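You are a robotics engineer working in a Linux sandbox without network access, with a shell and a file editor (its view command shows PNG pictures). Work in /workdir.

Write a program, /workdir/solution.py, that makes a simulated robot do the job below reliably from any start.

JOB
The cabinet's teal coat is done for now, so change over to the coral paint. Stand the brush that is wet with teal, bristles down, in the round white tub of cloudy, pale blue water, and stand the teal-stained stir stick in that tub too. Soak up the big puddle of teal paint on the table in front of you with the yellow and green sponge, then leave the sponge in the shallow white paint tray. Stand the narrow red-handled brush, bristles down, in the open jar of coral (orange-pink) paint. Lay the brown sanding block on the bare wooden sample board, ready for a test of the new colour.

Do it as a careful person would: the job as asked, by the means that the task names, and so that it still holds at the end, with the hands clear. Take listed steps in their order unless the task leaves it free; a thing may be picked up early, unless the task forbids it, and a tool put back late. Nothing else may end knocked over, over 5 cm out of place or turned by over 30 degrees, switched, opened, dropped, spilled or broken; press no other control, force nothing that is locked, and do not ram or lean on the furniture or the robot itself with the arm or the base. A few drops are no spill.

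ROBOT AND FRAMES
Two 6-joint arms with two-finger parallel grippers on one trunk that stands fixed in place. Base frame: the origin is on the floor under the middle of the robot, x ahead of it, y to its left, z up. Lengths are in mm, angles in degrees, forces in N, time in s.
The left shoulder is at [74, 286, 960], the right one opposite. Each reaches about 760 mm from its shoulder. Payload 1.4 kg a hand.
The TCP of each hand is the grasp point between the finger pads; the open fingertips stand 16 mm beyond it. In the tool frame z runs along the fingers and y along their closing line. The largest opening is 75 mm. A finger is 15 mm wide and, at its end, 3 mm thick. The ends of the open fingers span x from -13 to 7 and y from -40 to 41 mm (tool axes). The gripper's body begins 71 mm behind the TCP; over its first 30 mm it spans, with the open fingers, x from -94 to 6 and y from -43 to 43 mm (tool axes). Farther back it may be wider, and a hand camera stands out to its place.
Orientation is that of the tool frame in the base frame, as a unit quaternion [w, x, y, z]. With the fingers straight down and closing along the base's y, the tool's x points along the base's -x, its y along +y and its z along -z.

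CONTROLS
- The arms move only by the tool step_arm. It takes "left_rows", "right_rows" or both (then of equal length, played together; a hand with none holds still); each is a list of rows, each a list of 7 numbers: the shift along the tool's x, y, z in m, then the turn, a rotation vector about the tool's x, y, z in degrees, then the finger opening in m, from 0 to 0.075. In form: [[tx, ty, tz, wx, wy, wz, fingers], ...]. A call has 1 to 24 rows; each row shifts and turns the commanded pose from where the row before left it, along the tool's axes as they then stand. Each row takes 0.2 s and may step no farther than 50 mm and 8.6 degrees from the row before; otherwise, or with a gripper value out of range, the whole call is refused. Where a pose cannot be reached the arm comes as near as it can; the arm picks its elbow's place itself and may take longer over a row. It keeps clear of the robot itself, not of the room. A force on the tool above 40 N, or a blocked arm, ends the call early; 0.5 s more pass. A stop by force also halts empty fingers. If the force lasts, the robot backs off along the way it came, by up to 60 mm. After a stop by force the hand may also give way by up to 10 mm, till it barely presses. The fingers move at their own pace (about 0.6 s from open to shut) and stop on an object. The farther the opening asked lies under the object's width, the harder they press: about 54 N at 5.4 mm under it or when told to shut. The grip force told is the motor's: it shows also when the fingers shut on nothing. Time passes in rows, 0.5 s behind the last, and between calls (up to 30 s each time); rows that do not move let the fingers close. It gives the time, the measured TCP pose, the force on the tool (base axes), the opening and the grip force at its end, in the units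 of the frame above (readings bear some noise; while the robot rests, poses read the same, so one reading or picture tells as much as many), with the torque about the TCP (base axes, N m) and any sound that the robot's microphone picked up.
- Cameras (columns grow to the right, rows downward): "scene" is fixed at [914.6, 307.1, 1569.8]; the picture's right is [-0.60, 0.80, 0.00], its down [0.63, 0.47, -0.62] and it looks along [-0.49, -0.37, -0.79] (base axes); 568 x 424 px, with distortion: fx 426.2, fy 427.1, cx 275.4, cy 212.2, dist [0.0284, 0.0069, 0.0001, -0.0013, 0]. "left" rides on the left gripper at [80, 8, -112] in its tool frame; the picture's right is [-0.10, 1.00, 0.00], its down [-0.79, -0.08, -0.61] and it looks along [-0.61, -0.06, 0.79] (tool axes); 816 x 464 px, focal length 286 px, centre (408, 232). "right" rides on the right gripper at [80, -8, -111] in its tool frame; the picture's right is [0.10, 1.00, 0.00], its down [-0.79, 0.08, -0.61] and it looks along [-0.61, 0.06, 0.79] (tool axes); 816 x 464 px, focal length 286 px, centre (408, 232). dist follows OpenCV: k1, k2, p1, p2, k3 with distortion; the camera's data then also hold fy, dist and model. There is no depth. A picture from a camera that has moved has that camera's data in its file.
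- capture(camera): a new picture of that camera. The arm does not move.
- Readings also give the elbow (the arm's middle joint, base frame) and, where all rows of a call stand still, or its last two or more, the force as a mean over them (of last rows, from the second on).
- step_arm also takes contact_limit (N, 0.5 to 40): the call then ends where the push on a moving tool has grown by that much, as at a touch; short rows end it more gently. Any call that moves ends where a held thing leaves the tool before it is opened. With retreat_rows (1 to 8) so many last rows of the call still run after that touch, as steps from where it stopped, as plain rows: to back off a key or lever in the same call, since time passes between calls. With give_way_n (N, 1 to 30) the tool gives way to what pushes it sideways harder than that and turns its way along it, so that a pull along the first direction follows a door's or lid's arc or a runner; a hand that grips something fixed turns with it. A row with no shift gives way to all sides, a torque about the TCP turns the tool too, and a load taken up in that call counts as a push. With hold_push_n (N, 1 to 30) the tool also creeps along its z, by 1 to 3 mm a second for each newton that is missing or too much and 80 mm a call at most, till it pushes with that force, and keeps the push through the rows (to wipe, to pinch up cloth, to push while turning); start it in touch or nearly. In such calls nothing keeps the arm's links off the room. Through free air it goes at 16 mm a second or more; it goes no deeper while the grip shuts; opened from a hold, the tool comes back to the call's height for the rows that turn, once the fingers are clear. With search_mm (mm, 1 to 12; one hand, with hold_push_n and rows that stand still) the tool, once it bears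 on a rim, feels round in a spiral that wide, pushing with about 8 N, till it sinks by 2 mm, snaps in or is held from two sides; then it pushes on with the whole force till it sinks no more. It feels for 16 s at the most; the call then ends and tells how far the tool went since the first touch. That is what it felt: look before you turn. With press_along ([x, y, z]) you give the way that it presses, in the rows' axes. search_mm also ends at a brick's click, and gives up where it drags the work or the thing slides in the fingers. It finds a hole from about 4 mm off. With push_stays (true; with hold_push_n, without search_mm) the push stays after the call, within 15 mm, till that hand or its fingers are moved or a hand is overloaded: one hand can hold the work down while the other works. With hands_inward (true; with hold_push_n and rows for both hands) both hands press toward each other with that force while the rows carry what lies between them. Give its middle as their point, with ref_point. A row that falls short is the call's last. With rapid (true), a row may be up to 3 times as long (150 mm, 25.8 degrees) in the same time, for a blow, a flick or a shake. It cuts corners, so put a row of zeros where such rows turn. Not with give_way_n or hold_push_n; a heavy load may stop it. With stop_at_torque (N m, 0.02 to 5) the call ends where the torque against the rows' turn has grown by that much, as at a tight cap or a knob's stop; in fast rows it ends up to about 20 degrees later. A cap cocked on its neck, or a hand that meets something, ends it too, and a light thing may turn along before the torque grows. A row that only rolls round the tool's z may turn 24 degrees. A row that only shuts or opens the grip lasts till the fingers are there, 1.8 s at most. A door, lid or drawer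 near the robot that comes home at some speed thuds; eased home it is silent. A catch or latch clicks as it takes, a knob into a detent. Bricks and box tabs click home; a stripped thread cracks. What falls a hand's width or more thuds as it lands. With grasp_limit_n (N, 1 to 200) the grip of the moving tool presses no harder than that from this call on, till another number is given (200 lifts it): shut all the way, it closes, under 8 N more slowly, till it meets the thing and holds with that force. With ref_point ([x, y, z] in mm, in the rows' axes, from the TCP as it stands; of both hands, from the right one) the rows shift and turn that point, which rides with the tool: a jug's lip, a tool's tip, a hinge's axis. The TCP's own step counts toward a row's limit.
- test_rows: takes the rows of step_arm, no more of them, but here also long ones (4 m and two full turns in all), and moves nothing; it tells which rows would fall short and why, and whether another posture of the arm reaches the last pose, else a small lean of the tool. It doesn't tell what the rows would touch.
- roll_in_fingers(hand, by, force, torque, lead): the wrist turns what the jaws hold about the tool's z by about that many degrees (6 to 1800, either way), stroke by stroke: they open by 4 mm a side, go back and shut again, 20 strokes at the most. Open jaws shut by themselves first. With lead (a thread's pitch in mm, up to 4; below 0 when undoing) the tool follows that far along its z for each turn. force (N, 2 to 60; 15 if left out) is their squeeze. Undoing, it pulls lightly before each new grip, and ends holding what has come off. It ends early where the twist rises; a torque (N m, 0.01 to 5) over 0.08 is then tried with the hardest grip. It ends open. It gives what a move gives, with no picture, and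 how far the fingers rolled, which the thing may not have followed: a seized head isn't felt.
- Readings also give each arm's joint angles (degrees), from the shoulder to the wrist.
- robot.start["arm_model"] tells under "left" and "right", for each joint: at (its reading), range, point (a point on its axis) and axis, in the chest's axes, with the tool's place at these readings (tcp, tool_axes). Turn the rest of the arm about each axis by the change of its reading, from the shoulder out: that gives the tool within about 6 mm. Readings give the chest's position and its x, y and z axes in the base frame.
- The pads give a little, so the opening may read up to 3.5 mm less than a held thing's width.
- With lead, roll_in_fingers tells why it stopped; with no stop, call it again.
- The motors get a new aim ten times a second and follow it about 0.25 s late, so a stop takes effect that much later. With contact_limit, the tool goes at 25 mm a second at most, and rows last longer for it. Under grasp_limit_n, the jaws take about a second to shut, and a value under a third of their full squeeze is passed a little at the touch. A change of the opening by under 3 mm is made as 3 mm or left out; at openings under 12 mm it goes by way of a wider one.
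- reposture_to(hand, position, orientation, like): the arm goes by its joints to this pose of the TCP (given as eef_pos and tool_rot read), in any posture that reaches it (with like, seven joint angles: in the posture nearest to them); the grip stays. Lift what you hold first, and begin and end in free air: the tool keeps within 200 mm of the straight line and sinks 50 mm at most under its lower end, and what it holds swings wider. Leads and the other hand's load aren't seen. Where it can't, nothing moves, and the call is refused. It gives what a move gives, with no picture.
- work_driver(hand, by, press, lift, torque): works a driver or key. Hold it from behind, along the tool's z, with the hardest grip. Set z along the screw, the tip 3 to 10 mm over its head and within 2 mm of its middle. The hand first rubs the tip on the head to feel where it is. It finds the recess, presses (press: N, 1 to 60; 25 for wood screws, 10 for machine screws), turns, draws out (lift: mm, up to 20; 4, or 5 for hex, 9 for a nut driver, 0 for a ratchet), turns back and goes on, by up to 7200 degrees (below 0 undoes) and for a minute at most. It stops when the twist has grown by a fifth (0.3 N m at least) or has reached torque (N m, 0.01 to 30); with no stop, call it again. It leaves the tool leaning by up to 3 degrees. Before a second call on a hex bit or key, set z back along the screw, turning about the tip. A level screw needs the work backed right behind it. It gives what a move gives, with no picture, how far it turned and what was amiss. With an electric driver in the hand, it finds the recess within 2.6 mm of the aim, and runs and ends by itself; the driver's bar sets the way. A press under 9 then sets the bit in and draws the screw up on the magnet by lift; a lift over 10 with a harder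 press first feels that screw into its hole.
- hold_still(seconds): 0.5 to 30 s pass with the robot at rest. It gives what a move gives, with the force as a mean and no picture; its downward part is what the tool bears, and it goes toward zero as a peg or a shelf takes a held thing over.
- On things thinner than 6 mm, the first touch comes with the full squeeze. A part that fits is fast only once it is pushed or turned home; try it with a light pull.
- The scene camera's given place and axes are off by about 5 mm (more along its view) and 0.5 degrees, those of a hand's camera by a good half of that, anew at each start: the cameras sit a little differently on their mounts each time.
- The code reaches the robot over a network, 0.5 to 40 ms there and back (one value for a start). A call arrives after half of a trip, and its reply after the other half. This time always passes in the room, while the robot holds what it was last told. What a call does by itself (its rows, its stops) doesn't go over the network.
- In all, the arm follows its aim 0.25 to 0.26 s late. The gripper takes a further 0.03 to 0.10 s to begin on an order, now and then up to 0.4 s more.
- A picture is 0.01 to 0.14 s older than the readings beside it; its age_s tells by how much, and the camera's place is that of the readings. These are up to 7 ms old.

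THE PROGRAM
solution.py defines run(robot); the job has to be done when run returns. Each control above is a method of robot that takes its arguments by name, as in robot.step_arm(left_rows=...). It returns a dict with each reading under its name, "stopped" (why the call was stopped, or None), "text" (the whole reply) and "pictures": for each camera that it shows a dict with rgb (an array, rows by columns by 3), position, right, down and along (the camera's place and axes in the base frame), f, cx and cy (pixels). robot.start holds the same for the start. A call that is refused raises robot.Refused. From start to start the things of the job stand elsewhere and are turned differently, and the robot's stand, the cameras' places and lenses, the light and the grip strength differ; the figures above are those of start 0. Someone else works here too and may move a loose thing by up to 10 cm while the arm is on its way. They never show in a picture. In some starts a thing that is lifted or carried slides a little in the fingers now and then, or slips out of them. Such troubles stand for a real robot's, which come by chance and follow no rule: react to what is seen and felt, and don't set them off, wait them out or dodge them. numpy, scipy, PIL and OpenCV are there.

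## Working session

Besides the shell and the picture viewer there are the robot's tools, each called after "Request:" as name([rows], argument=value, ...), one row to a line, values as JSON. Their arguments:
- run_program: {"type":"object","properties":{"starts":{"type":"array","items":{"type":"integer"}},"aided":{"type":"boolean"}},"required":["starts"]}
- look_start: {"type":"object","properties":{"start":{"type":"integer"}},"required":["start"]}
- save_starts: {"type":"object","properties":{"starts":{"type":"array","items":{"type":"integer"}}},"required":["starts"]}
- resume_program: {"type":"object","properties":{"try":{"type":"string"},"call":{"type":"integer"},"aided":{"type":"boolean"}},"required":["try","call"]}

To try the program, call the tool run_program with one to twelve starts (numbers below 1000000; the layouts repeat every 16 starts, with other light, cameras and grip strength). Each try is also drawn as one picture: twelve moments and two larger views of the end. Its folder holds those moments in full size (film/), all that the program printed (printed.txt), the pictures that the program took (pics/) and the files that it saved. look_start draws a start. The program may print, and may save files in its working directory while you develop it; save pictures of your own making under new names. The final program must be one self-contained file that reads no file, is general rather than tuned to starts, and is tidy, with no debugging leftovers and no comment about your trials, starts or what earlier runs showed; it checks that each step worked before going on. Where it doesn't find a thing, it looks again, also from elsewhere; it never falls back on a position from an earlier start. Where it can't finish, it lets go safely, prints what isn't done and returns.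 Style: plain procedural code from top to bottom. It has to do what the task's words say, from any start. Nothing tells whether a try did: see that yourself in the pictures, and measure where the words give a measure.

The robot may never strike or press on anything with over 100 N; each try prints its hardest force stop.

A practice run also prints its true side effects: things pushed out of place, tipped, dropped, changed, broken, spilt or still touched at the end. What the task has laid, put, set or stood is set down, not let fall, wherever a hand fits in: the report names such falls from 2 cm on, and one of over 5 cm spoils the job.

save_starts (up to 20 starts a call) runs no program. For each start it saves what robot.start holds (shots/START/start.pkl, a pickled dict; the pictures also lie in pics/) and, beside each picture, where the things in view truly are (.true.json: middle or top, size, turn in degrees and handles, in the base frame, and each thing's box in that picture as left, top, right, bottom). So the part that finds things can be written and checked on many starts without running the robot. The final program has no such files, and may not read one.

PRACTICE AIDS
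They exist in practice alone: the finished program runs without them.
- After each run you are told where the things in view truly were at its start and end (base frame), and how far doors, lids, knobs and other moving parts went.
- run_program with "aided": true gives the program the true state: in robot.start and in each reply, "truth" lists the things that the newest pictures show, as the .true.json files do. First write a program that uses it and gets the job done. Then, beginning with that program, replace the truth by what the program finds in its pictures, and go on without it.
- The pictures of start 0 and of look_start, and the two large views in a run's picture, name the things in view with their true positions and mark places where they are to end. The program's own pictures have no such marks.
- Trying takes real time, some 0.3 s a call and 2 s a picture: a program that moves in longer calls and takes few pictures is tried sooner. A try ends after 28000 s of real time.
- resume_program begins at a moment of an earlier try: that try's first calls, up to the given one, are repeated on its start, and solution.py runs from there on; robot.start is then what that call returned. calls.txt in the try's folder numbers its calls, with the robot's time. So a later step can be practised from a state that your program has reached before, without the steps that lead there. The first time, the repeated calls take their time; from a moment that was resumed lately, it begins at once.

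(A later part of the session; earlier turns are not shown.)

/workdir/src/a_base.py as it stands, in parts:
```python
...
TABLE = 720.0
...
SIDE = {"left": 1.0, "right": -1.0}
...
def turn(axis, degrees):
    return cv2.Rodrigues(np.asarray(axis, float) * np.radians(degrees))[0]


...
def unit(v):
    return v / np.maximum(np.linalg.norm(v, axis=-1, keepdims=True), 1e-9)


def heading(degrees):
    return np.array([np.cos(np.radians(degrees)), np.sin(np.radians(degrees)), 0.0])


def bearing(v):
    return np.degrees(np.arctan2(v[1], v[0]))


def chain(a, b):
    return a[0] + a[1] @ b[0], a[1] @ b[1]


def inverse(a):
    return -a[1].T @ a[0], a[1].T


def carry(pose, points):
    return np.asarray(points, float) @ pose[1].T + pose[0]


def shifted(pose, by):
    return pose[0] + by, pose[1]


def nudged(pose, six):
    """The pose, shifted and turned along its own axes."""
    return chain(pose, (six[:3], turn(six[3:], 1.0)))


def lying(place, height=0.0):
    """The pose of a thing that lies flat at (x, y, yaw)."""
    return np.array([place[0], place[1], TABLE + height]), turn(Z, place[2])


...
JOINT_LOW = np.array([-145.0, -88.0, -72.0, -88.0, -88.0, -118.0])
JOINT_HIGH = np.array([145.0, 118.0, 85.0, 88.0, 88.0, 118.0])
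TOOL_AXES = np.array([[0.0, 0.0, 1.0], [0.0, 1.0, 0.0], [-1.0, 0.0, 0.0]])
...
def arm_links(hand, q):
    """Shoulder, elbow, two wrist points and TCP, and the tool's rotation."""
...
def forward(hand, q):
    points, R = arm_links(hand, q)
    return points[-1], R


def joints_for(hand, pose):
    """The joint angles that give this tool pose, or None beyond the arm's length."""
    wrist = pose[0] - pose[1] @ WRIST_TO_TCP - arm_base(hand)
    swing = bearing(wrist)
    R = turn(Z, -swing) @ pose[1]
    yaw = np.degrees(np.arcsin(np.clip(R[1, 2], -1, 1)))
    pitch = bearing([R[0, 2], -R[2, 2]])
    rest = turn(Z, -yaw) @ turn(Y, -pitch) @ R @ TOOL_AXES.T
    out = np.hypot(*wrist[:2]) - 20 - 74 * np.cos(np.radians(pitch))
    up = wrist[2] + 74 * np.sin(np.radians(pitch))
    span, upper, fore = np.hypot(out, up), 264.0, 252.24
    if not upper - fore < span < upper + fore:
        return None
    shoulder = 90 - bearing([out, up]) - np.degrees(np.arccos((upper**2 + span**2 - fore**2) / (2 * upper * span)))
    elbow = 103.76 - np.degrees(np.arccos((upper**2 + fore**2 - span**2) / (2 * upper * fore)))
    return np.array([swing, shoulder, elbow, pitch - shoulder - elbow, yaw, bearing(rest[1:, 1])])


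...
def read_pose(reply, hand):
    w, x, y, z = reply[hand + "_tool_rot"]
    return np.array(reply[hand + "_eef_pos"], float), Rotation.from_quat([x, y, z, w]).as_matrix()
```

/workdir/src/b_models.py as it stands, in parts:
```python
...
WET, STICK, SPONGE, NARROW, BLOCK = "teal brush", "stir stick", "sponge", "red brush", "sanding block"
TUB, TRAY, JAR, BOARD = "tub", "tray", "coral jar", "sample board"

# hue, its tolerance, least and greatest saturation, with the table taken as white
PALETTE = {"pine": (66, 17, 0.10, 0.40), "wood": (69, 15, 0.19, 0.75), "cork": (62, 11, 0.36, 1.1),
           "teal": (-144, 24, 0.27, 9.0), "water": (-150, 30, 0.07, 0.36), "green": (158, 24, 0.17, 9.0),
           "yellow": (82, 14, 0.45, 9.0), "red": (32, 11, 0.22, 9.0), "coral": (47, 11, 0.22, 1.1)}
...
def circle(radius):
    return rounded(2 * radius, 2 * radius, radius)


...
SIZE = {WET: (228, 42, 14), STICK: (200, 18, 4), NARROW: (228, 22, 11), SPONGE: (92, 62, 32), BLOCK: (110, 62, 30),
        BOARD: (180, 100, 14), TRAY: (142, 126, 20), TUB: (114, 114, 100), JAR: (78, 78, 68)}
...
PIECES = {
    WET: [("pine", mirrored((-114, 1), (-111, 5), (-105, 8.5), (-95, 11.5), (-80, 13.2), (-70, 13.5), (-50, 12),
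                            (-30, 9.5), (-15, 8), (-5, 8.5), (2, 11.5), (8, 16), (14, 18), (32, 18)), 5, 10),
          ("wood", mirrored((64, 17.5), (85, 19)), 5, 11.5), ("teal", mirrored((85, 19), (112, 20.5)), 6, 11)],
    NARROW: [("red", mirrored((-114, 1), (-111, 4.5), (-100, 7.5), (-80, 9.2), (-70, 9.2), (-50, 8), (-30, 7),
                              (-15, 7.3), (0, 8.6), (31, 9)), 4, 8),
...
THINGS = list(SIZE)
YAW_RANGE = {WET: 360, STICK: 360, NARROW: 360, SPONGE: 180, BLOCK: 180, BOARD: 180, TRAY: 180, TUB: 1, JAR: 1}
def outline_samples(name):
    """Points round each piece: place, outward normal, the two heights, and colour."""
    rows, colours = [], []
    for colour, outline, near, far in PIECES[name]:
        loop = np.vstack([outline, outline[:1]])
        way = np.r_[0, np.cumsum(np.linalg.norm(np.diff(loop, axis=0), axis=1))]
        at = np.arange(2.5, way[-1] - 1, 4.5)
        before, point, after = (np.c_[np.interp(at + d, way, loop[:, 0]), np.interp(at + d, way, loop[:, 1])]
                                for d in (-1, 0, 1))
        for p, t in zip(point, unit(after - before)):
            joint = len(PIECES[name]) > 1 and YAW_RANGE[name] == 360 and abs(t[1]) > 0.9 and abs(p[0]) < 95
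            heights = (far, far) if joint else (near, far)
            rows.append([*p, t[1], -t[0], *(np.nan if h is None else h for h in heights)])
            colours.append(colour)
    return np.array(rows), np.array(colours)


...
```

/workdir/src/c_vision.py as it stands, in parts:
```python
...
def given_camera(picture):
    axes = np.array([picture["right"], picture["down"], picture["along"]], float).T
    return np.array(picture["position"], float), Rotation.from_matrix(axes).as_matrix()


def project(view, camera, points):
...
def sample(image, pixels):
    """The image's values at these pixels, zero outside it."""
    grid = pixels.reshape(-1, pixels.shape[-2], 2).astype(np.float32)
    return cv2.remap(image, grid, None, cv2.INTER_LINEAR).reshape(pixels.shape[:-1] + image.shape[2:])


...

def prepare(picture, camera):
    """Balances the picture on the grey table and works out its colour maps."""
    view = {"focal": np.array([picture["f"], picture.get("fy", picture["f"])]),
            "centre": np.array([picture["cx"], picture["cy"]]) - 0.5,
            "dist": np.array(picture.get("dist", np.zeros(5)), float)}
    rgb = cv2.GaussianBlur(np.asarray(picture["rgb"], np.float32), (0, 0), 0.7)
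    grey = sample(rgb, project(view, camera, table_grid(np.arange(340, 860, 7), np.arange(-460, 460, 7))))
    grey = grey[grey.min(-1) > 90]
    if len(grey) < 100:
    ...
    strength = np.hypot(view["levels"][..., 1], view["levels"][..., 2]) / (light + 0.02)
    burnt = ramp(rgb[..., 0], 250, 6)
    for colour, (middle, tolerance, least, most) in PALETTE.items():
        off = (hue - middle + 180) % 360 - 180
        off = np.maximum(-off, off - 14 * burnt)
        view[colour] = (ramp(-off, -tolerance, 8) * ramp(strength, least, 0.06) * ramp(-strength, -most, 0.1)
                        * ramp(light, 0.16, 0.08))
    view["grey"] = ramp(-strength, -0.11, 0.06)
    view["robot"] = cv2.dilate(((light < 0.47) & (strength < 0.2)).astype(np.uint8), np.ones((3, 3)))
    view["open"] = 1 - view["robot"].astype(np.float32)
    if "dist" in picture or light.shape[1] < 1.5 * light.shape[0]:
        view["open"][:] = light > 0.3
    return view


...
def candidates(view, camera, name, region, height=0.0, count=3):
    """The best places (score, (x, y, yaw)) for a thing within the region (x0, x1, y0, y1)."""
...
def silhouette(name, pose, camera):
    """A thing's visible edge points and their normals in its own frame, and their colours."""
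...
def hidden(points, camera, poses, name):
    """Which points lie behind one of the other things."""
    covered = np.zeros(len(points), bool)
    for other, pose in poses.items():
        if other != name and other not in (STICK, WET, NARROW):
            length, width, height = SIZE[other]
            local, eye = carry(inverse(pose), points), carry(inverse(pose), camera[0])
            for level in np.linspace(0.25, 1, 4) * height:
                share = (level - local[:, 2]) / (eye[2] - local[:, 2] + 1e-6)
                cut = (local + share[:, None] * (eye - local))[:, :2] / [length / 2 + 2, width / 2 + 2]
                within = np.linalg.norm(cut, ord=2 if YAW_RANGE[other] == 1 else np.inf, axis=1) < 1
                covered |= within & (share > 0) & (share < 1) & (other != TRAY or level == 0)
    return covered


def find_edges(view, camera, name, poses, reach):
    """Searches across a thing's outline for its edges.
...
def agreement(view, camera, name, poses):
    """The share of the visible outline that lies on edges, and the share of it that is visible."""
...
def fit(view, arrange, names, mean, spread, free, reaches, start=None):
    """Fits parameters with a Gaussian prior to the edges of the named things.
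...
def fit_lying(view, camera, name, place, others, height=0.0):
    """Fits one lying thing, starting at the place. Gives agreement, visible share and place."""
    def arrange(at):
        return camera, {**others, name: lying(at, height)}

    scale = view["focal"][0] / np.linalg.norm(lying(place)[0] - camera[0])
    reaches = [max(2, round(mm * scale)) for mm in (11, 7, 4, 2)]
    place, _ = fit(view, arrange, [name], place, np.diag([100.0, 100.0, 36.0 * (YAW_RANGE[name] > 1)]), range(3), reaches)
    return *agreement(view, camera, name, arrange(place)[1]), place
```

```bash
cd /workdir; python - <<'E'
import re
p='src/a_base.py';s=open(p).read()
s=s.replace('''    """The joint angles that give this tool pose, or None beyond the arm's length."""''','''    """The joint angles that give this tool pose; beyond the arm's length the elbow is straight."""''')
s=s.replace('''    span, upper, fore = np.hypot(out, up), 264.0, 252.24
    if not upper - fore < span < upper + fore:
        return None
''','''    span, upper, fore = min(max(np.hypot(out, up), 20.0), 516.2), 264.0, 252.24
''')
open(p,'w').write(s)
p='src/c_vision.py';s=open(p).read()
s=s.replace('''    view["robot"] = cv2.dilate(((light < 0.47) & (strength < 0.2)).astype(np.uint8), np.ones((3, 3)))
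    view["open"] = 1 - view["robot"].astype(np.float32)
    if "dist" in picture or light.shape[1] < 1.5 * light.shape[0]:
        view["open"][:] = light > 0.3
    return view
''','''    view["open"] = np.float32(light > 0.3)
    if on_hand:
        view["open"] = cv2.erode(np.float32((light > 0.47) | (strength > 0.2)), np.ones((3, 3)))
    return view
''')
s=s.replace("def prepare(picture, camera):","def prepare(picture, camera, on_hand):")
s=s.replace('''        if other != name and other not in (STICK, WET, NARROW):''','''        if other not in (name, TRAY, *LONG):''')
s=s.replace(" & (other != TRAY or level == 0)","")
s=s.replace('''    place, _ = fit(view, arrange, [name], place, np.diag([100.0, 100.0, 36.0 * (YAW_RANGE[name] > 1)]), range(3), reaches)''','''    spread = np.diag([100.0, 100.0, 36.0 * (YAW_RANGE[name] > 1)])
    place, _ = fit(view, arrange, [name], place, spread, range(3), reaches)''')
open(p,'w').write(s)
p='src/b_models.py';s=open(p).read()
s=s.replace('''"coral jar", "sample board"
''','''"coral jar", "sample board"
LONG, ROUND = (WET, STICK, NARROW), (TUB, JAR)
''')
s=s.replace("len(PIECES[name]) > 1 and YAW_RANGE[name] == 360 and","name in LONG and")
open(p,'w').write(s)
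E
cat > src/d_world.py <<'E'
# ---------------------------------------------------------------- the running estimate

PARTS = {"scene": [8, 8, 8, 0.5, 0.5, 0.5], **{name: [0] * 6 for name in THINGS}}
for _hand in SIDE:
    PARTS[_hand, "offsets"] = [1.0, 2.0, 1.5, 2.5, 2.0, 2.5]
    PARTS[_hand, "play"] = [0.15, 0.2, 0.25, 0.3, 0.3, 0.3]
    PARTS[_hand, "sag"] = [0.7, 0.7, 0.7]
    PARTS[_hand, "mount"] = [0.8, 0.8, 0.8, 0.35, 0.35, 0.35]
ENDS = np.cumsum([len(deviations) for deviations in PARTS.values()])
SLOT = {part: np.arange(end - len(PARTS[part]), end) for part, end in zip(PARTS, ENDS)}
ON_TABLE = np.array([12.0, 12.0, 0.0, 0.0, 0.0, 8.0])
IN_HAND = np.array([5.0, 0.7, 3.0, 2.0, 4.0, 1.5])
# the outline of one wide open finger in the tool frame, as the hand's camera sees it
FINGER = np.array([[-30, 37.5, -22], [-14.5, 37.5, 0.5], [-7.5, 37.5, 9], [-1, 37.5, 13], [3.5, 37.8, 13],
                   [3.6, 40.3, 16], [4, 42.2, 11], [4, 43.2, 5.5], [4, 45.7, -7], [4, 51, -21], [4, 57, -35]])


def new_world(robot):
    start = robot.start
    world = {"robot": robot, "reply": start, "random": np.random.default_rng(1), "mean": np.zeros(ENDS[-1]),
             "spread": np.diag(np.concatenate(list(PARTS.values())) ** 2.0), "anchor": {}, "where": {},
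             "scene": given_camera(start["pictures"]["scene"]), "puddle": np.zeros((0, 3)), "clutter": None}
    for hand in SIDE:
        mount = chain(inverse(read_pose(start, hand)), given_camera(start["pictures"][hand]))
        world[hand] = {"aim": read_pose(start, hand), "grip": 75.0, "lead": np.zeros(6),
                       "mount": mount_from_fingers(start["pictures"][hand], mount)}
    return world


def mount_from_fingers(picture, mount):
    """The camera's pose on the hand, shifted until the open fingers appear where they should."""
    view = prepare(picture, given_camera(picture), True)
    points, normals = [], []
    for side in (1, -1):
        line = np.vstack([np.linspace(a, b, int(np.linalg.norm(b - a) / 2) + 2) for a, b in zip(FINGER, FINGER[1:])])
        line = line * [1, side, 1]
        pixels = project(view, mount, line)
        points.append(line)
        normals.append(unit(np.gradient(pixels, axis=0)[:, ::-1]) * [side, -side])
    points, normals = np.vstack(points), np.vstack(normals)
    bright = np.minimum(view["levels"][..., 0] + np.hypot(view["levels"][..., 1], view["levels"][..., 2]), 0.7)
    shift = np.zeros(3)
    for step, gap in ((2.0, 3.5), (0.7, 2.0), (0.25, 1.5)):
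        trials = shift + step * np.array(list(itertools.product(range(-4, 5), repeat=3)))
        pixels = project(view, mount, points - trials[:, None])
        contrast = (sample(bright, pixels + gap * normals) - sample(bright, pixels - gap * normals)).mean(1)
        shift = trials[(contrast - 0.0004 * (trials**2).sum(1)).argmax()]
    return shifted(mount, shift)


def fade(world, part, keep, deviations):
    """Keeps only a share of what is known about one part, and adds new doubt."""
    slot = SLOT[part]
    world["mean"][slot] *= keep
    world["spread"][slot, :] *= keep
    world["spread"][:, slot] *= keep
    world["spread"][slot, slot] += np.square(deviations)


def note(world, name, where, pose, deviations):
    """Notes a thing as "lying" or "standing" at the pose, or as held by a hand at the pose in its tool frame."""
    world["where"][name], world["anchor"][name] = where, pose
    fade(world, name, 0.0, deviations * np.array([1, 1, 1, 1, 1, name not in ROUND]))


def held_by(world, hand):
    return next((name for name, where in world["where"].items() if where == hand), None)


def joint_errors(hand, q, state):
    """How far the joints truly are from their readings q."""
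    points, _ = arm_links(hand, q)
    out = (points - points[0]) @ heading(q[0])
    levers = [(out[1] + 2 * out[3]) / 1000 - 0.9, (out[3] - out[1]) / 250 - 1.0, (out[4] - out[2]) / 200 - 0.4]
    return state[SLOT[hand, "offsets"]] + state[SLOT[hand, "play"]] + np.r_[0, state[SLOT[hand, "sag"]] * levers, 0, 0]


def true_joints(world, hand, state=None):
    q = joints_for(hand, read_pose(world["reply"], hand))
    return q + joint_errors(hand, q, world["mean"] if state is None else state)


def true_tool(world, hand, state=None):
    return forward(hand, true_joints(world, hand, state))


def camera_pose(world, source, state):
    if source == "scene":
        return nudged(world["scene"], state[SLOT["scene"]])
    return nudged(chain(true_tool(world, source, state), world[source]["mount"]), state[SLOT[source, "mount"]])


def slots_of(*owners):
    return np.concatenate([SLOT[part] for part in PARTS if part in owners or part[0] in owners])


def anchored(world, name, state=None):
    """A thing's pose on the table, or in the hand that holds it."""
    return nudged(world["anchor"][name], (world["mean"] if state is None else state)[SLOT[name]])


def pose_of(world, name, state=None):
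    pose, where = anchored(world, name, state), world["where"][name]
    return chain(true_tool(world, where, state), pose) if where in SIDE else pose


def all_poses(world, state=None):
    return {name: pose_of(world, name, state) for name in world["where"]}


def rough_alignment(world, view, source, names):
    """A state, drawn from the estimate's spread, at which the things' colours fall where they should."""
    mean, slots = world["mean"], slots_of(source)
    camera, inner, outer, colours = camera_pose(world, source, mean), [], [], []
    for name in names:
        pose = pose_of(world, name)
        points, normals, tints = (a[::2] for a in silhouette(name, pose, camera))
        inner.append(carry(pose, points - min(SIZE[name][1] / 3.5, 8) * normals))
        outer.append(carry(pose, points + 8 * normals))
        colours.append(tints)
    points, colours = np.array([np.vstack(inner), np.vstack(outer)]), np.concatenate(colours)
    pixels = project(view, camera, points)
    slope = np.array([project(view, camera_pose(world, source, mean + 0.01 * (np.arange(len(mean)) == k)), points)
                      - pixels for k in slots]) / 0.01
    near = (np.abs(pixels - view["centre"]).max(0) < view["centre"] + 40).all(1)
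    prior = world["spread"][np.ix_(slots, slots)]
    centre, spread, stiffness = np.zeros(len(slots)), 1.5 * prior, np.linalg.inv(prior)
    for blur in (4.0, 3.0, 2.0, 1.5):
        draws = centre + world["random"].normal(size=(1200, len(slots))) @ np.linalg.cholesky(spread).T
        score = -0.15 * ((draws @ stiffness) * draws).sum(1)
        for colour in sorted(set(colours[near]) & set(PALETTE)):
            pick = near & (colours == colour)
            values = sample(cv2.GaussianBlur(view[colour], (0, 0), blur),
                            pixels[:, pick] + np.tensordot(draws, slope[:, :, pick], 1))
            score += np.maximum(values[:, 0] - values[:, 1], 0).sum(1)
        best = draws[np.argsort(-score)[:40]]
        centre, spread = best.mean(0), 1.3 * np.cov(best.T) + 0.002 * prior
    return mean + world["spread"][:, slots] @ stiffness @ centre


# ---------------------------------------------------------------- looking

WORK_AREA = (230, 880, -560, 500)


def view_of(world, source, picture):
    """The prepared picture, with the arms blanked out."""
    camera = camera_pose(world, source, world["mean"])
    view = prepare(picture, camera, source != "scene")
    for hand in set(SIDE) - {source}:
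        balls = arm_balls(hand, true_joints(world, hand), world["reply"][hand + "_opening"])
        depths = (balls[:, :3] - camera[0]) @ camera[1][:, 2]
        for pixel, radius, depth in zip(project(view, camera, balls[:, :3]), balls[:, 3], depths):
            if depth > 60:
                cv2.circle(view["open"], tuple(pixel.astype(int).tolist()), int(radius * view["focal"][0] / depth), 0, -1)
    return view


def search(world, view, camera, name, region):
    """Searches the region for a lying thing. Gives its pose, or None."""
    others = {other: pose for other, pose in all_poses(world).items() if other != name}
    best, best_pose = 0.95, None
    for score, place in candidates(view, camera, name, region, count=6 if name in (TRAY, STICK) else 3):
        agree, visible, place = fit_lying(view, camera, name, place, others)
        axis = carry(lying(place), np.outer(np.linspace(-0.3, 0.3, 7) * SIZE[name][0], X) + 2 * Z)
        overlap = np.mean(np.any([distance_to(other, pose, axis) < 1 for other, pose in others.items()] or [False], 0))
        if score > 0.3 and agree > 0.45 and visible > 0.3 and score + agree - overlap > best:
            best, best_pose = score + agree - overlap, lying(place)
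    return best_pose


def look(world, source, picture=None, missing=()):
    """Updates the estimate from one picture. Gives the names of the things that it shows where they are thought to be.

    Things that aren't at their places are searched for nearby, the missing ones everywhere."""
    if picture is None:
        picture = world["robot"].capture(camera=source)["pictures"][source]
    view = view_of(world, source, picture)

    def arrange(state):
        return camera_pose(world, source, state), all_poses(world, state)

    def fitted(names, start, reaches):
        free = [k for k in slots_of(source, *names, *(world["where"][name] for name in names)) if world["spread"][k, k]]
        return fit(view, arrange, names, world["mean"], world["spread"], free, reaches, start)

    def grades(state):
        camera, poses = arrange(state)
        return {name: agreement(view, camera, name, poses) for name in poses}

    state, doubtful = world["mean"], []
    on_table = [name for name, where in world["where"].items() if where == "lying"]
    if on_table:
        state = rough_alignment(world, view, source, on_table)
        names = [name for name, (_, visible) in grades(state).items() if visible > 0.1]
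        state = fitted(names, state, (6, 4, 3, 2))[0] if names else state
        doubtful = [name for name, (agree, visible) in grades(state).items()
                    if agree < 0.45 and visible > 0.3 and name in on_table]
    for name in [*doubtful, *missing]:
        region = WORK_AREA
        if name in doubtful:
            region = np.repeat(pose_of(world, name)[0][:2], 2) + [-135, 135, -135, 135]
        pose = search(world, view, arrange(state)[0], name, region)
        if pose is not None:
            note(world, name, "lying", pose, ON_TABLE)
            state[SLOT[name]] = 0
    names = [name for name, (agree, visible) in grades(state).items() if agree > 0.35 and visible > 0.1]
    if names:
        world["mean"], world["spread"] = fitted(names, state, (3, 2))
    world["grades"] = grades(world["mean"])
    world["view"] = view
    return {name for name, (agree, visible) in world["grades"].items() if agree >= 0.45 and visible > 0.15}
E
cat > src/e_plan.py <<'E'
# ---------------------------------------------------------------- clearance

# balls (x, y, z, radius) that fill the hand; a finger's y counts from its inner face
FINGER_BALLS = np.array([[1, 1.5, 13.5, 2.5], [-6, 2, 7, 3], [1, 3, 3, 3.5], [-14, 4, -4, 4.5], [0, 4, -9, 5],
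                         [-24, 6, -20, 6.5], [-2, 6, -22, 7], [-38, 8, -38, 9], [-4, 9, -38, 10],
                         [-58, 8, -58, 10], [-30, 8, -58, 10], [3, 8, -58, 12]])
BODY_BALLS = np.array([[-76, -25, -89, 21], [-76, 25, -89, 21], [-12, -25, -89, 21], [-12, 25, -89, 21],
                       [-44, 0, -120, 45], [-44, 0, -166, 45], [10, 0, -125, 20], [45, 0, -125, 20],
                       [84, -8, -122, 25], [84, 8, -122, 25]])
TIPS = np.r_[0:4, 12:16]
MAP_X, MAP_Y = np.arange(150, 950, 5.0), np.arange(-650, 650, 5.0)


def arm_balls(hand, q, opening):
    """Balls that fill the fingers, the hand and the arm, in the base frame."""
    points, R = arm_links(hand, q)
    finger = FINGER_BALLS + [0, opening / 2, 0, 0]
    local = np.vstack([finger, finger * [1, -1, 1, 1], BODY_BALLS])
    arm = np.vstack([np.linspace(points[0], points[1], 5)[2:], np.linspace(points[1], points[2], 6)[1:]])
    return np.vstack([np.c_[carry((points[4], R), local[:, :3]), local[:, 3]], np.c_[arm, np.full(len(arm), 45)]])


def thing_balls(name, pose):
    """Balls along a long thing, or round the edges of a squat one."""
    length, width, height = SIZE[name]
    if name in LONG:
        along = np.linspace(-length / 2 + 6, length / 2 - 6, 12)
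        local = np.vstack([np.c_[along, side * np.where(along > 0, width / 2 - 6, 4), np.full(12, height / 2)]
                           for side in (1, -1)])
    else:
        local = np.array(list(itertools.product(np.linspace(6 - length / 2, length / 2 - 6, 4),
                                                np.linspace(6 - width / 2, width / 2 - 6, 3), (6, height - 6))))
    return np.c_[carry(pose, local), np.full(len(local), 6)]


def distance_to(name, pose, points):
    """How far the points are from a thing; tub, jar and tray count as their walls."""
    length, width, height = SIZE[name]
    local = (points - pose[0]) @ pose[1]
    if name in ROUND:
        aside = np.hypot(local[:, 0], local[:, 1]) - length / 2
    else:
        beyond = np.abs(local[:, :2]) - [length / 2, width / 2]
        aside = np.linalg.norm(np.maximum(beyond, 0), axis=1) + np.minimum(beyond.max(1), 0)
    if name in (*ROUND, TRAY):
        aside = np.abs(aside + 3) - 3
    over = np.abs(local[:, 2] - height / 2) - height / 2
    return np.hypot(np.maximum(aside, 0), np.maximum(over, 0)) + np.minimum(np.maximum(aside, over), 0)


def gap(balls, poses):
    """The least distance of the balls from the things and from the robot's trunk."""
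    points, radii = balls[:, :3], balls[:, 3]
    trunk = np.hypot(np.maximum(points[:, 0] - 125, 0), np.maximum(points[:, 2] - 960, 0))
    return (np.min([trunk] + [distance_to(name, pose, points) for name, pose in poses.items()], 0) - radii).min()


def clutter_gap(world, balls):
    """The least distance of the balls from whatever else is on the table."""
    pixels = (balls[None, :, :2] - [MAP_X[0], MAP_Y[0]]) / 5
    aside = sample(world["clutter"], np.clip(pixels, 0, [len(MAP_X) - 1, len(MAP_Y) - 1]))[0]
    return (np.hypot(aside, np.maximum(balls[:, 2] - TABLE - 55, 0)) - balls[:, 3]).min()


def obstacles(world, *besides):
    return {name: pose_of(world, name) for name, where in world["where"].items()
            if name not in besides and where not in SIDE}


def joint_cost(world, hand, tool):
    """Grows as the pose nears the joints' limits; infinite beyond them."""
    q = joints_for(hand, tool) - world["mean"][SLOT[hand, "offsets"]]
    margins = np.minimum(q - JOINT_LOW, JOINT_HIGH - q)
    return 3 * np.exp(-margins / 5).sum() if margins.min() > 0 else np.inf


def room_cost(world, hand, tool, opening, poses):
    """Grows as the arm nears the table or the things; infinite where it would touch them."""
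    balls = arm_balls(hand, joints_for(hand, tool), opening)
    rest = np.delete(balls, TIPS, 0)
    coarse = rest[rest[:, 3] > 8]
    fine = min(gap(balls, poses), (rest[:, 2] - rest[:, 3]).min() - TABLE + 4)
    wide = min(gap(coarse, poses), (coarse[:, 2] - coarse[:, 3]).min() - TABLE)
    if fine < -1 or wide < 4:
        return np.inf
    return 3 * np.exp(-fine / 4) + 5 * np.exp(-wide / 10) + 2 * np.exp(-max(clutter_gap(world, coarse), 0) / 10)


def cheapest(options, further_cost):
    """The cheapest of the options (cost so far, item), as (cost, item); further costs are worked out as needed."""
    best = (np.inf, None)
    for cost, item in sorted(options, key=lambda option: option[0]):
        if cost >= best[0]:
            break
        best = min(best, (cost + further_cost(item), item), key=lambda option: option[0])
    return best


# ---------------------------------------------------------------- grasps and goals

GRIP_WIDTH = {WET: 25, STICK: 18, NARROW: 16, SPONGE: 60, BLOCK: 62}
SQUEEZE = {WET: 200, STICK: 200, NARROW: 200, SPONGE: 8, BLOCK: 200}
# inner radius at the rim, and height of the floor
VESSEL = {TUB: (54.0, 3.0), JAR: (34.0, 4.0)}


def tool_turn(facing, pitch):
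    return turn(Z, facing) @ turn(Y, pitch) @ TOOL_AXES


def approach_opening(name):
    return 46.0 if name in LONG else 75.0


def release_opening(name):
    return min(GRIP_WIDTH[name] + 18.0, 75.0)


def grasps(name):
    """Ways to hold a thing, as (cost, pose of the tool in the thing's frame)."""
    found = []
    if name in LONG:
        along = {WET: -50, STICK: -58, NARROW: -35}[name]
        ways = [(abs(pitch - 97) / 25 + 3 * (facing == 0), facing, pitch, along + shift)
                for facing in (180, 0) for pitch in (60, 75, 90, 102, 112) for shift in (0,)]
        height = 0.0
    else:
        ends = (0, -12, -24) if name == SPONGE else (0, -18, -34)
        ways = [(abs(pitch - 90) / 45 + abs(end) / 30, facing, pitch, end * heading(facing)[0])
                for facing in (0, 180) for pitch in (105, 90, 75, 62, 52, 46, 41) for end in ends]
        height = 7.0
    for cost, facing, pitch, along in ways:
        R = tool_turn(facing, pitch)
        tip = (FINGER_BALLS[:4, :3] @ R[2] - FINGER_BALLS[:4, 3]).min()
        found.append((cost, (np.array([along, 0, height - tip]), R)))
    return found


def stand_goals(world, name, vessel):
    """Poses of a long thing on the vessel's floor, leaning to its rim, as (cost, pose)."""
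    (radius, floor), middle = VESSEL[vessel], pose_of(world, vessel)[0]
    length, width, height = SIZE[name]
    found = []
    for toward, spin in itertools.product(range(0, 360, 15), range(0, 360, 30)):
        half = (abs(np.sin(np.radians(spin))) * width + abs(np.cos(np.radians(spin))) * height) / 2
        lean = bearing([SIZE[vessel][2] - floor, radius - half - 3])
        R = turn(Z, toward) @ turn(Y, 90 + lean) @ turn(X, spin)
        tip = middle + (floor + half * np.sin(np.radians(lean))) * Z
        found.append((0.6 * abs(np.sin(np.radians(spin))), (tip - R @ [length / 2, 0, height / 2], R)))
    return found


def lay_goals(world, name, support):
    """Poses of a squat thing flat on the support and within its edges, as (cost, pose)."""
    base, (length, width, _) = pose_of(world, support), SIZE[name]
    room = np.array(SIZE[support][:2]) / 2 - (14 if support == TRAY else 0)
    height = 3.0 if support == TRAY else SIZE[support][2]
    found = []
    for yaw, x, y in itertools.product(range(0, 360, 10), (-30, -15, 0, 15, 30), (-10, 0, 10)):
        R = turn(Z, yaw)
        over = (np.abs([x, y]) + np.abs(R[:2, :2]) @ [length / 2, width / 2] - room).max()
        if over < (0 if support == TRAY else 18):
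            cost = np.hypot(x, y) / 40 + np.exp(over / 10)
            found.append((cost, chain(base, (np.array([x, y, height]), R))))
    return found


def hover(name, target):
    """How high above its goal a thing waits."""
    return SIZE[target][2] + 30.0 if target in ROUND else 45.0


def best_goal(world, hand, name, grasp, goals, target):
    """The goal that is easiest to reach with this grasp, as (cost, pose of the thing)."""
    poses, options = obstacles(world, name), []
    for cost, goal in goals:
        tool = chain(goal, grasp)
        cost += joint_cost(world, hand, tool)
        if cost < np.inf:
            options.append((cost + 0.3 * joint_cost(world, hand, shifted(tool, hover(name, target) * Z)), goal))
    return cheapest(options, lambda goal: room_cost(world, hand, chain(goal, grasp), release_opening(name), poses))


def pick_cost(world, hand, name, pose, grasp, poses):
    tool = chain(pose, grasp)
    cost = joint_cost(world, hand, tool) + 0.3 * joint_cost(world, hand, shifted(tool, 70 * Z))
    return cost + room_cost(world, hand, tool, approach_opening(name), poses) if cost < np.inf else cost
E
cat > dev/lib.py <<'E'
import pickle,json,time,sys,glob,os
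for f in sorted(glob.glob('/workdir/src/*.py')): exec(compile(open(f).read(),f,'exec'))
np.set_printoptions(precision=1,suppress=True,linewidth=170)
TN={'wet paint brush':WET,'used stir stick':STICK,'wax sponge':SPONGE,'narrow paint brush':NARROW,'sanding block':BLOCK,'brush water tub':TUB,'white paint tray':TRAY,'coral paint jar':JAR,'bare sample board':BOARD}
def tplace(t):
    if 'yaw' in t: return np.array([*t['centre'][:2],t['yaw']])
    c=np.array(t['corners'])[:,:2];e=[c[1]-c[0]+c[2]-c[3],c[2]-c[1]+c[3]-c[0]];e=max(e,key=np.linalg.norm)
    return np.array([*c.mean(0),bearing(e)])
def tdict(things): return {TN[t['name']]:tplace(t) for t in things if t['name'] in TN}
def truth(s):
    th={}
    for c in ('scene','right','left'): th.update(tdict(json.load(open(f'/workdir/shots/{s}/pics/000_{c}.true.json'))['things']))
    return th
def start(s): return pickle.load(open(f'/workdir/shots/{s}/start.pkl','rb'))
def perr(n,a,b):
    d=a-b;r=YAW_RANGE[n];d[2]=0 if r==1 else (d[2]+r/2)%r-r/2;return d
def place_of(p): return np.array([p[0][0],p[0][1],bearing(p[1][:,0])])
def draw(pic,view,camera,poses,sc=2,names=None):
    im=cv2.resize(pic['rgb'][:,:,::-1],None,fx=sc,fy=sc,interpolation=cv2.INTER_CUBIC)
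    for n in names or poses:
        P,ac,ed,found,vis=find_edges(view,camera,n,poses,3);u=project(view,camera,carry(poses[n],P));off=np.abs(ed-(u*ac).sum(1))
        for v,f,s,o in zip(u,found,vis,off): cv2.circle(im,tuple(((v+.5)*sc-.5).round().astype(int).tolist()),1,(0,200,0) if f and o<1.5 else (0,0,255) if s else (255,0,0),-1)
    return im
class Rb: pass
def fake(s):
    rb=Rb();rb.start=start(s);return rb
E
cat > dev/t_look.py <<'E'
exec(open('/workdir/dev/lib.py').read())
ORDER=[WET,SPONGE,BLOCK,BOARD,NARROW,TUB,JAR,TRAY,STICK]
for s in range(int(sys.argv[1]),int(sys.argv[2])):
    rb=fake(s);T=truth(s);t0=time.time();w=new_world(rb)
    out=[]
    for src in ('scene','right','left'):
        seen=look(w,src,rb.start['pictures'][src],[n for n in ORDER if n not in w['where']])
        out.append(src[0]+':'+','.join(n[:3]+n[-1]+'%.2f/%.1f'%g for n,g in w['grades'].items() if g[1]>.3 and g[0]<.55))
    e=np.array([perr(n,place_of(pose_of(w,n)),T[n]) if n in w['where'] else [99,99,99] for n in THINGS])
    print(s,'%.1fs'%(time.time()-t0),'mean',e.mean(0),'maxdev',np.abs(e-e.mean(0)).max(0),*out)
    if len(sys.argv)>3:
        pic=rb.start['pictures']['scene'];cam=camera_pose(w,'scene',w['mean']);v=view_of(w,'scene',pic);im=draw(pic,v,cam,all_poses(w),3)
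        for h in SIDE:
            b=arm_balls(h,true_joints(w,h),75)
            for u,bb in zip(project(v,cam,b[:,:3]),b): cv2.circle(im,tuple((u*3+1).astype(int).tolist()),int(3*bb[3]*v['focal'][0]/((bb[:3]-cam[0])@cam[1][:,2])),(0,255,255),1)
        cv2.imwrite(f'dev/v{s}.png',im[:700,500:])
E
export OMP_NUM_THREADS=1; (python dev/t_look.py 0 8 v > dev/a.txt 2>&1 &) ; python dev/t_look.py 8 16 v; sleep 3; cat dev/a.txt
```

```text
8 6.8s mean [-1.   6.8  0.3] maxdev [3.  3.2 0.5] s: r: l:
9 5.9s mean [ 2.7 -5.5 -0.3] maxdev [3.2 2.8 0.8] s: r: l:
10 5.2s mean [ 6.2  8.6 -0.1] maxdev [1.3 2.  0.4] s: r: l:
11 5.3s mean [0.7 6.9 0.3] maxdev [2.6 4.1 0.5] s: r: l:
12 5.2s mean [-8.3  4.1  0.1] maxdev [1.2 2.7 0.5] s: r: l:
13 5.3s mean [ 0.2  5.6 -0. ] maxdev [1.5 2.3 0.7] s: r: l:
14 5.3s mean [-3.   3.2 -0.1] maxdev [2.8 3.1 0.6] s: r: l:
15 5.0s mean [-0.7  1.2 -0.3] maxdev [2.4 2.3 0.3] s: r: l:
0 6.2s mean [-7.1 -4.6  0.1] maxdev [2.  3.1 0.2] s: r: l:
1 5.2s mean [-5.3  2.4 -0.4] maxdev [2.3 3.2 0.7] s: r: l:
2 5.0s mean [-4.1  8.2  0.1] maxdev [3.  5.1 0.4] s: r: l:
3 5.1s mean [1.9 3.2 0.1] maxdev [1.8 3.1 0.5] s: r: l:
4 5.1s mean [-3.8  3.7  0.1] maxdev [1.6 3.  0.5] s: r: l:
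5 5.1s mean [7.5 3.5 0.2] maxdev [2.3 2.7 0.8] s: r:tubb0.11/1.0 l:
6 5.6s mean [-2.   2.7 -0.4] maxdev [5.  3.3 0.7] s: r: l:
7 5.0s mean [-2.   1.2  0. ] maxdev [1.2 2.8 0.4] s: r: l:
```

```bash
cd /workdir; python - <<'E'
import cv2,numpy as np
ims=[cv2.imread(f'dev/v{s}.png') for s in (0,5,10)]
print([i.shape for i in ims])
cv2.imwrite('dev/v.png',np.vstack(ims[:2]))
E
```

```text
[(700, 1204, 3), (700, 1204, 3), (700, 1204, 3)]
```

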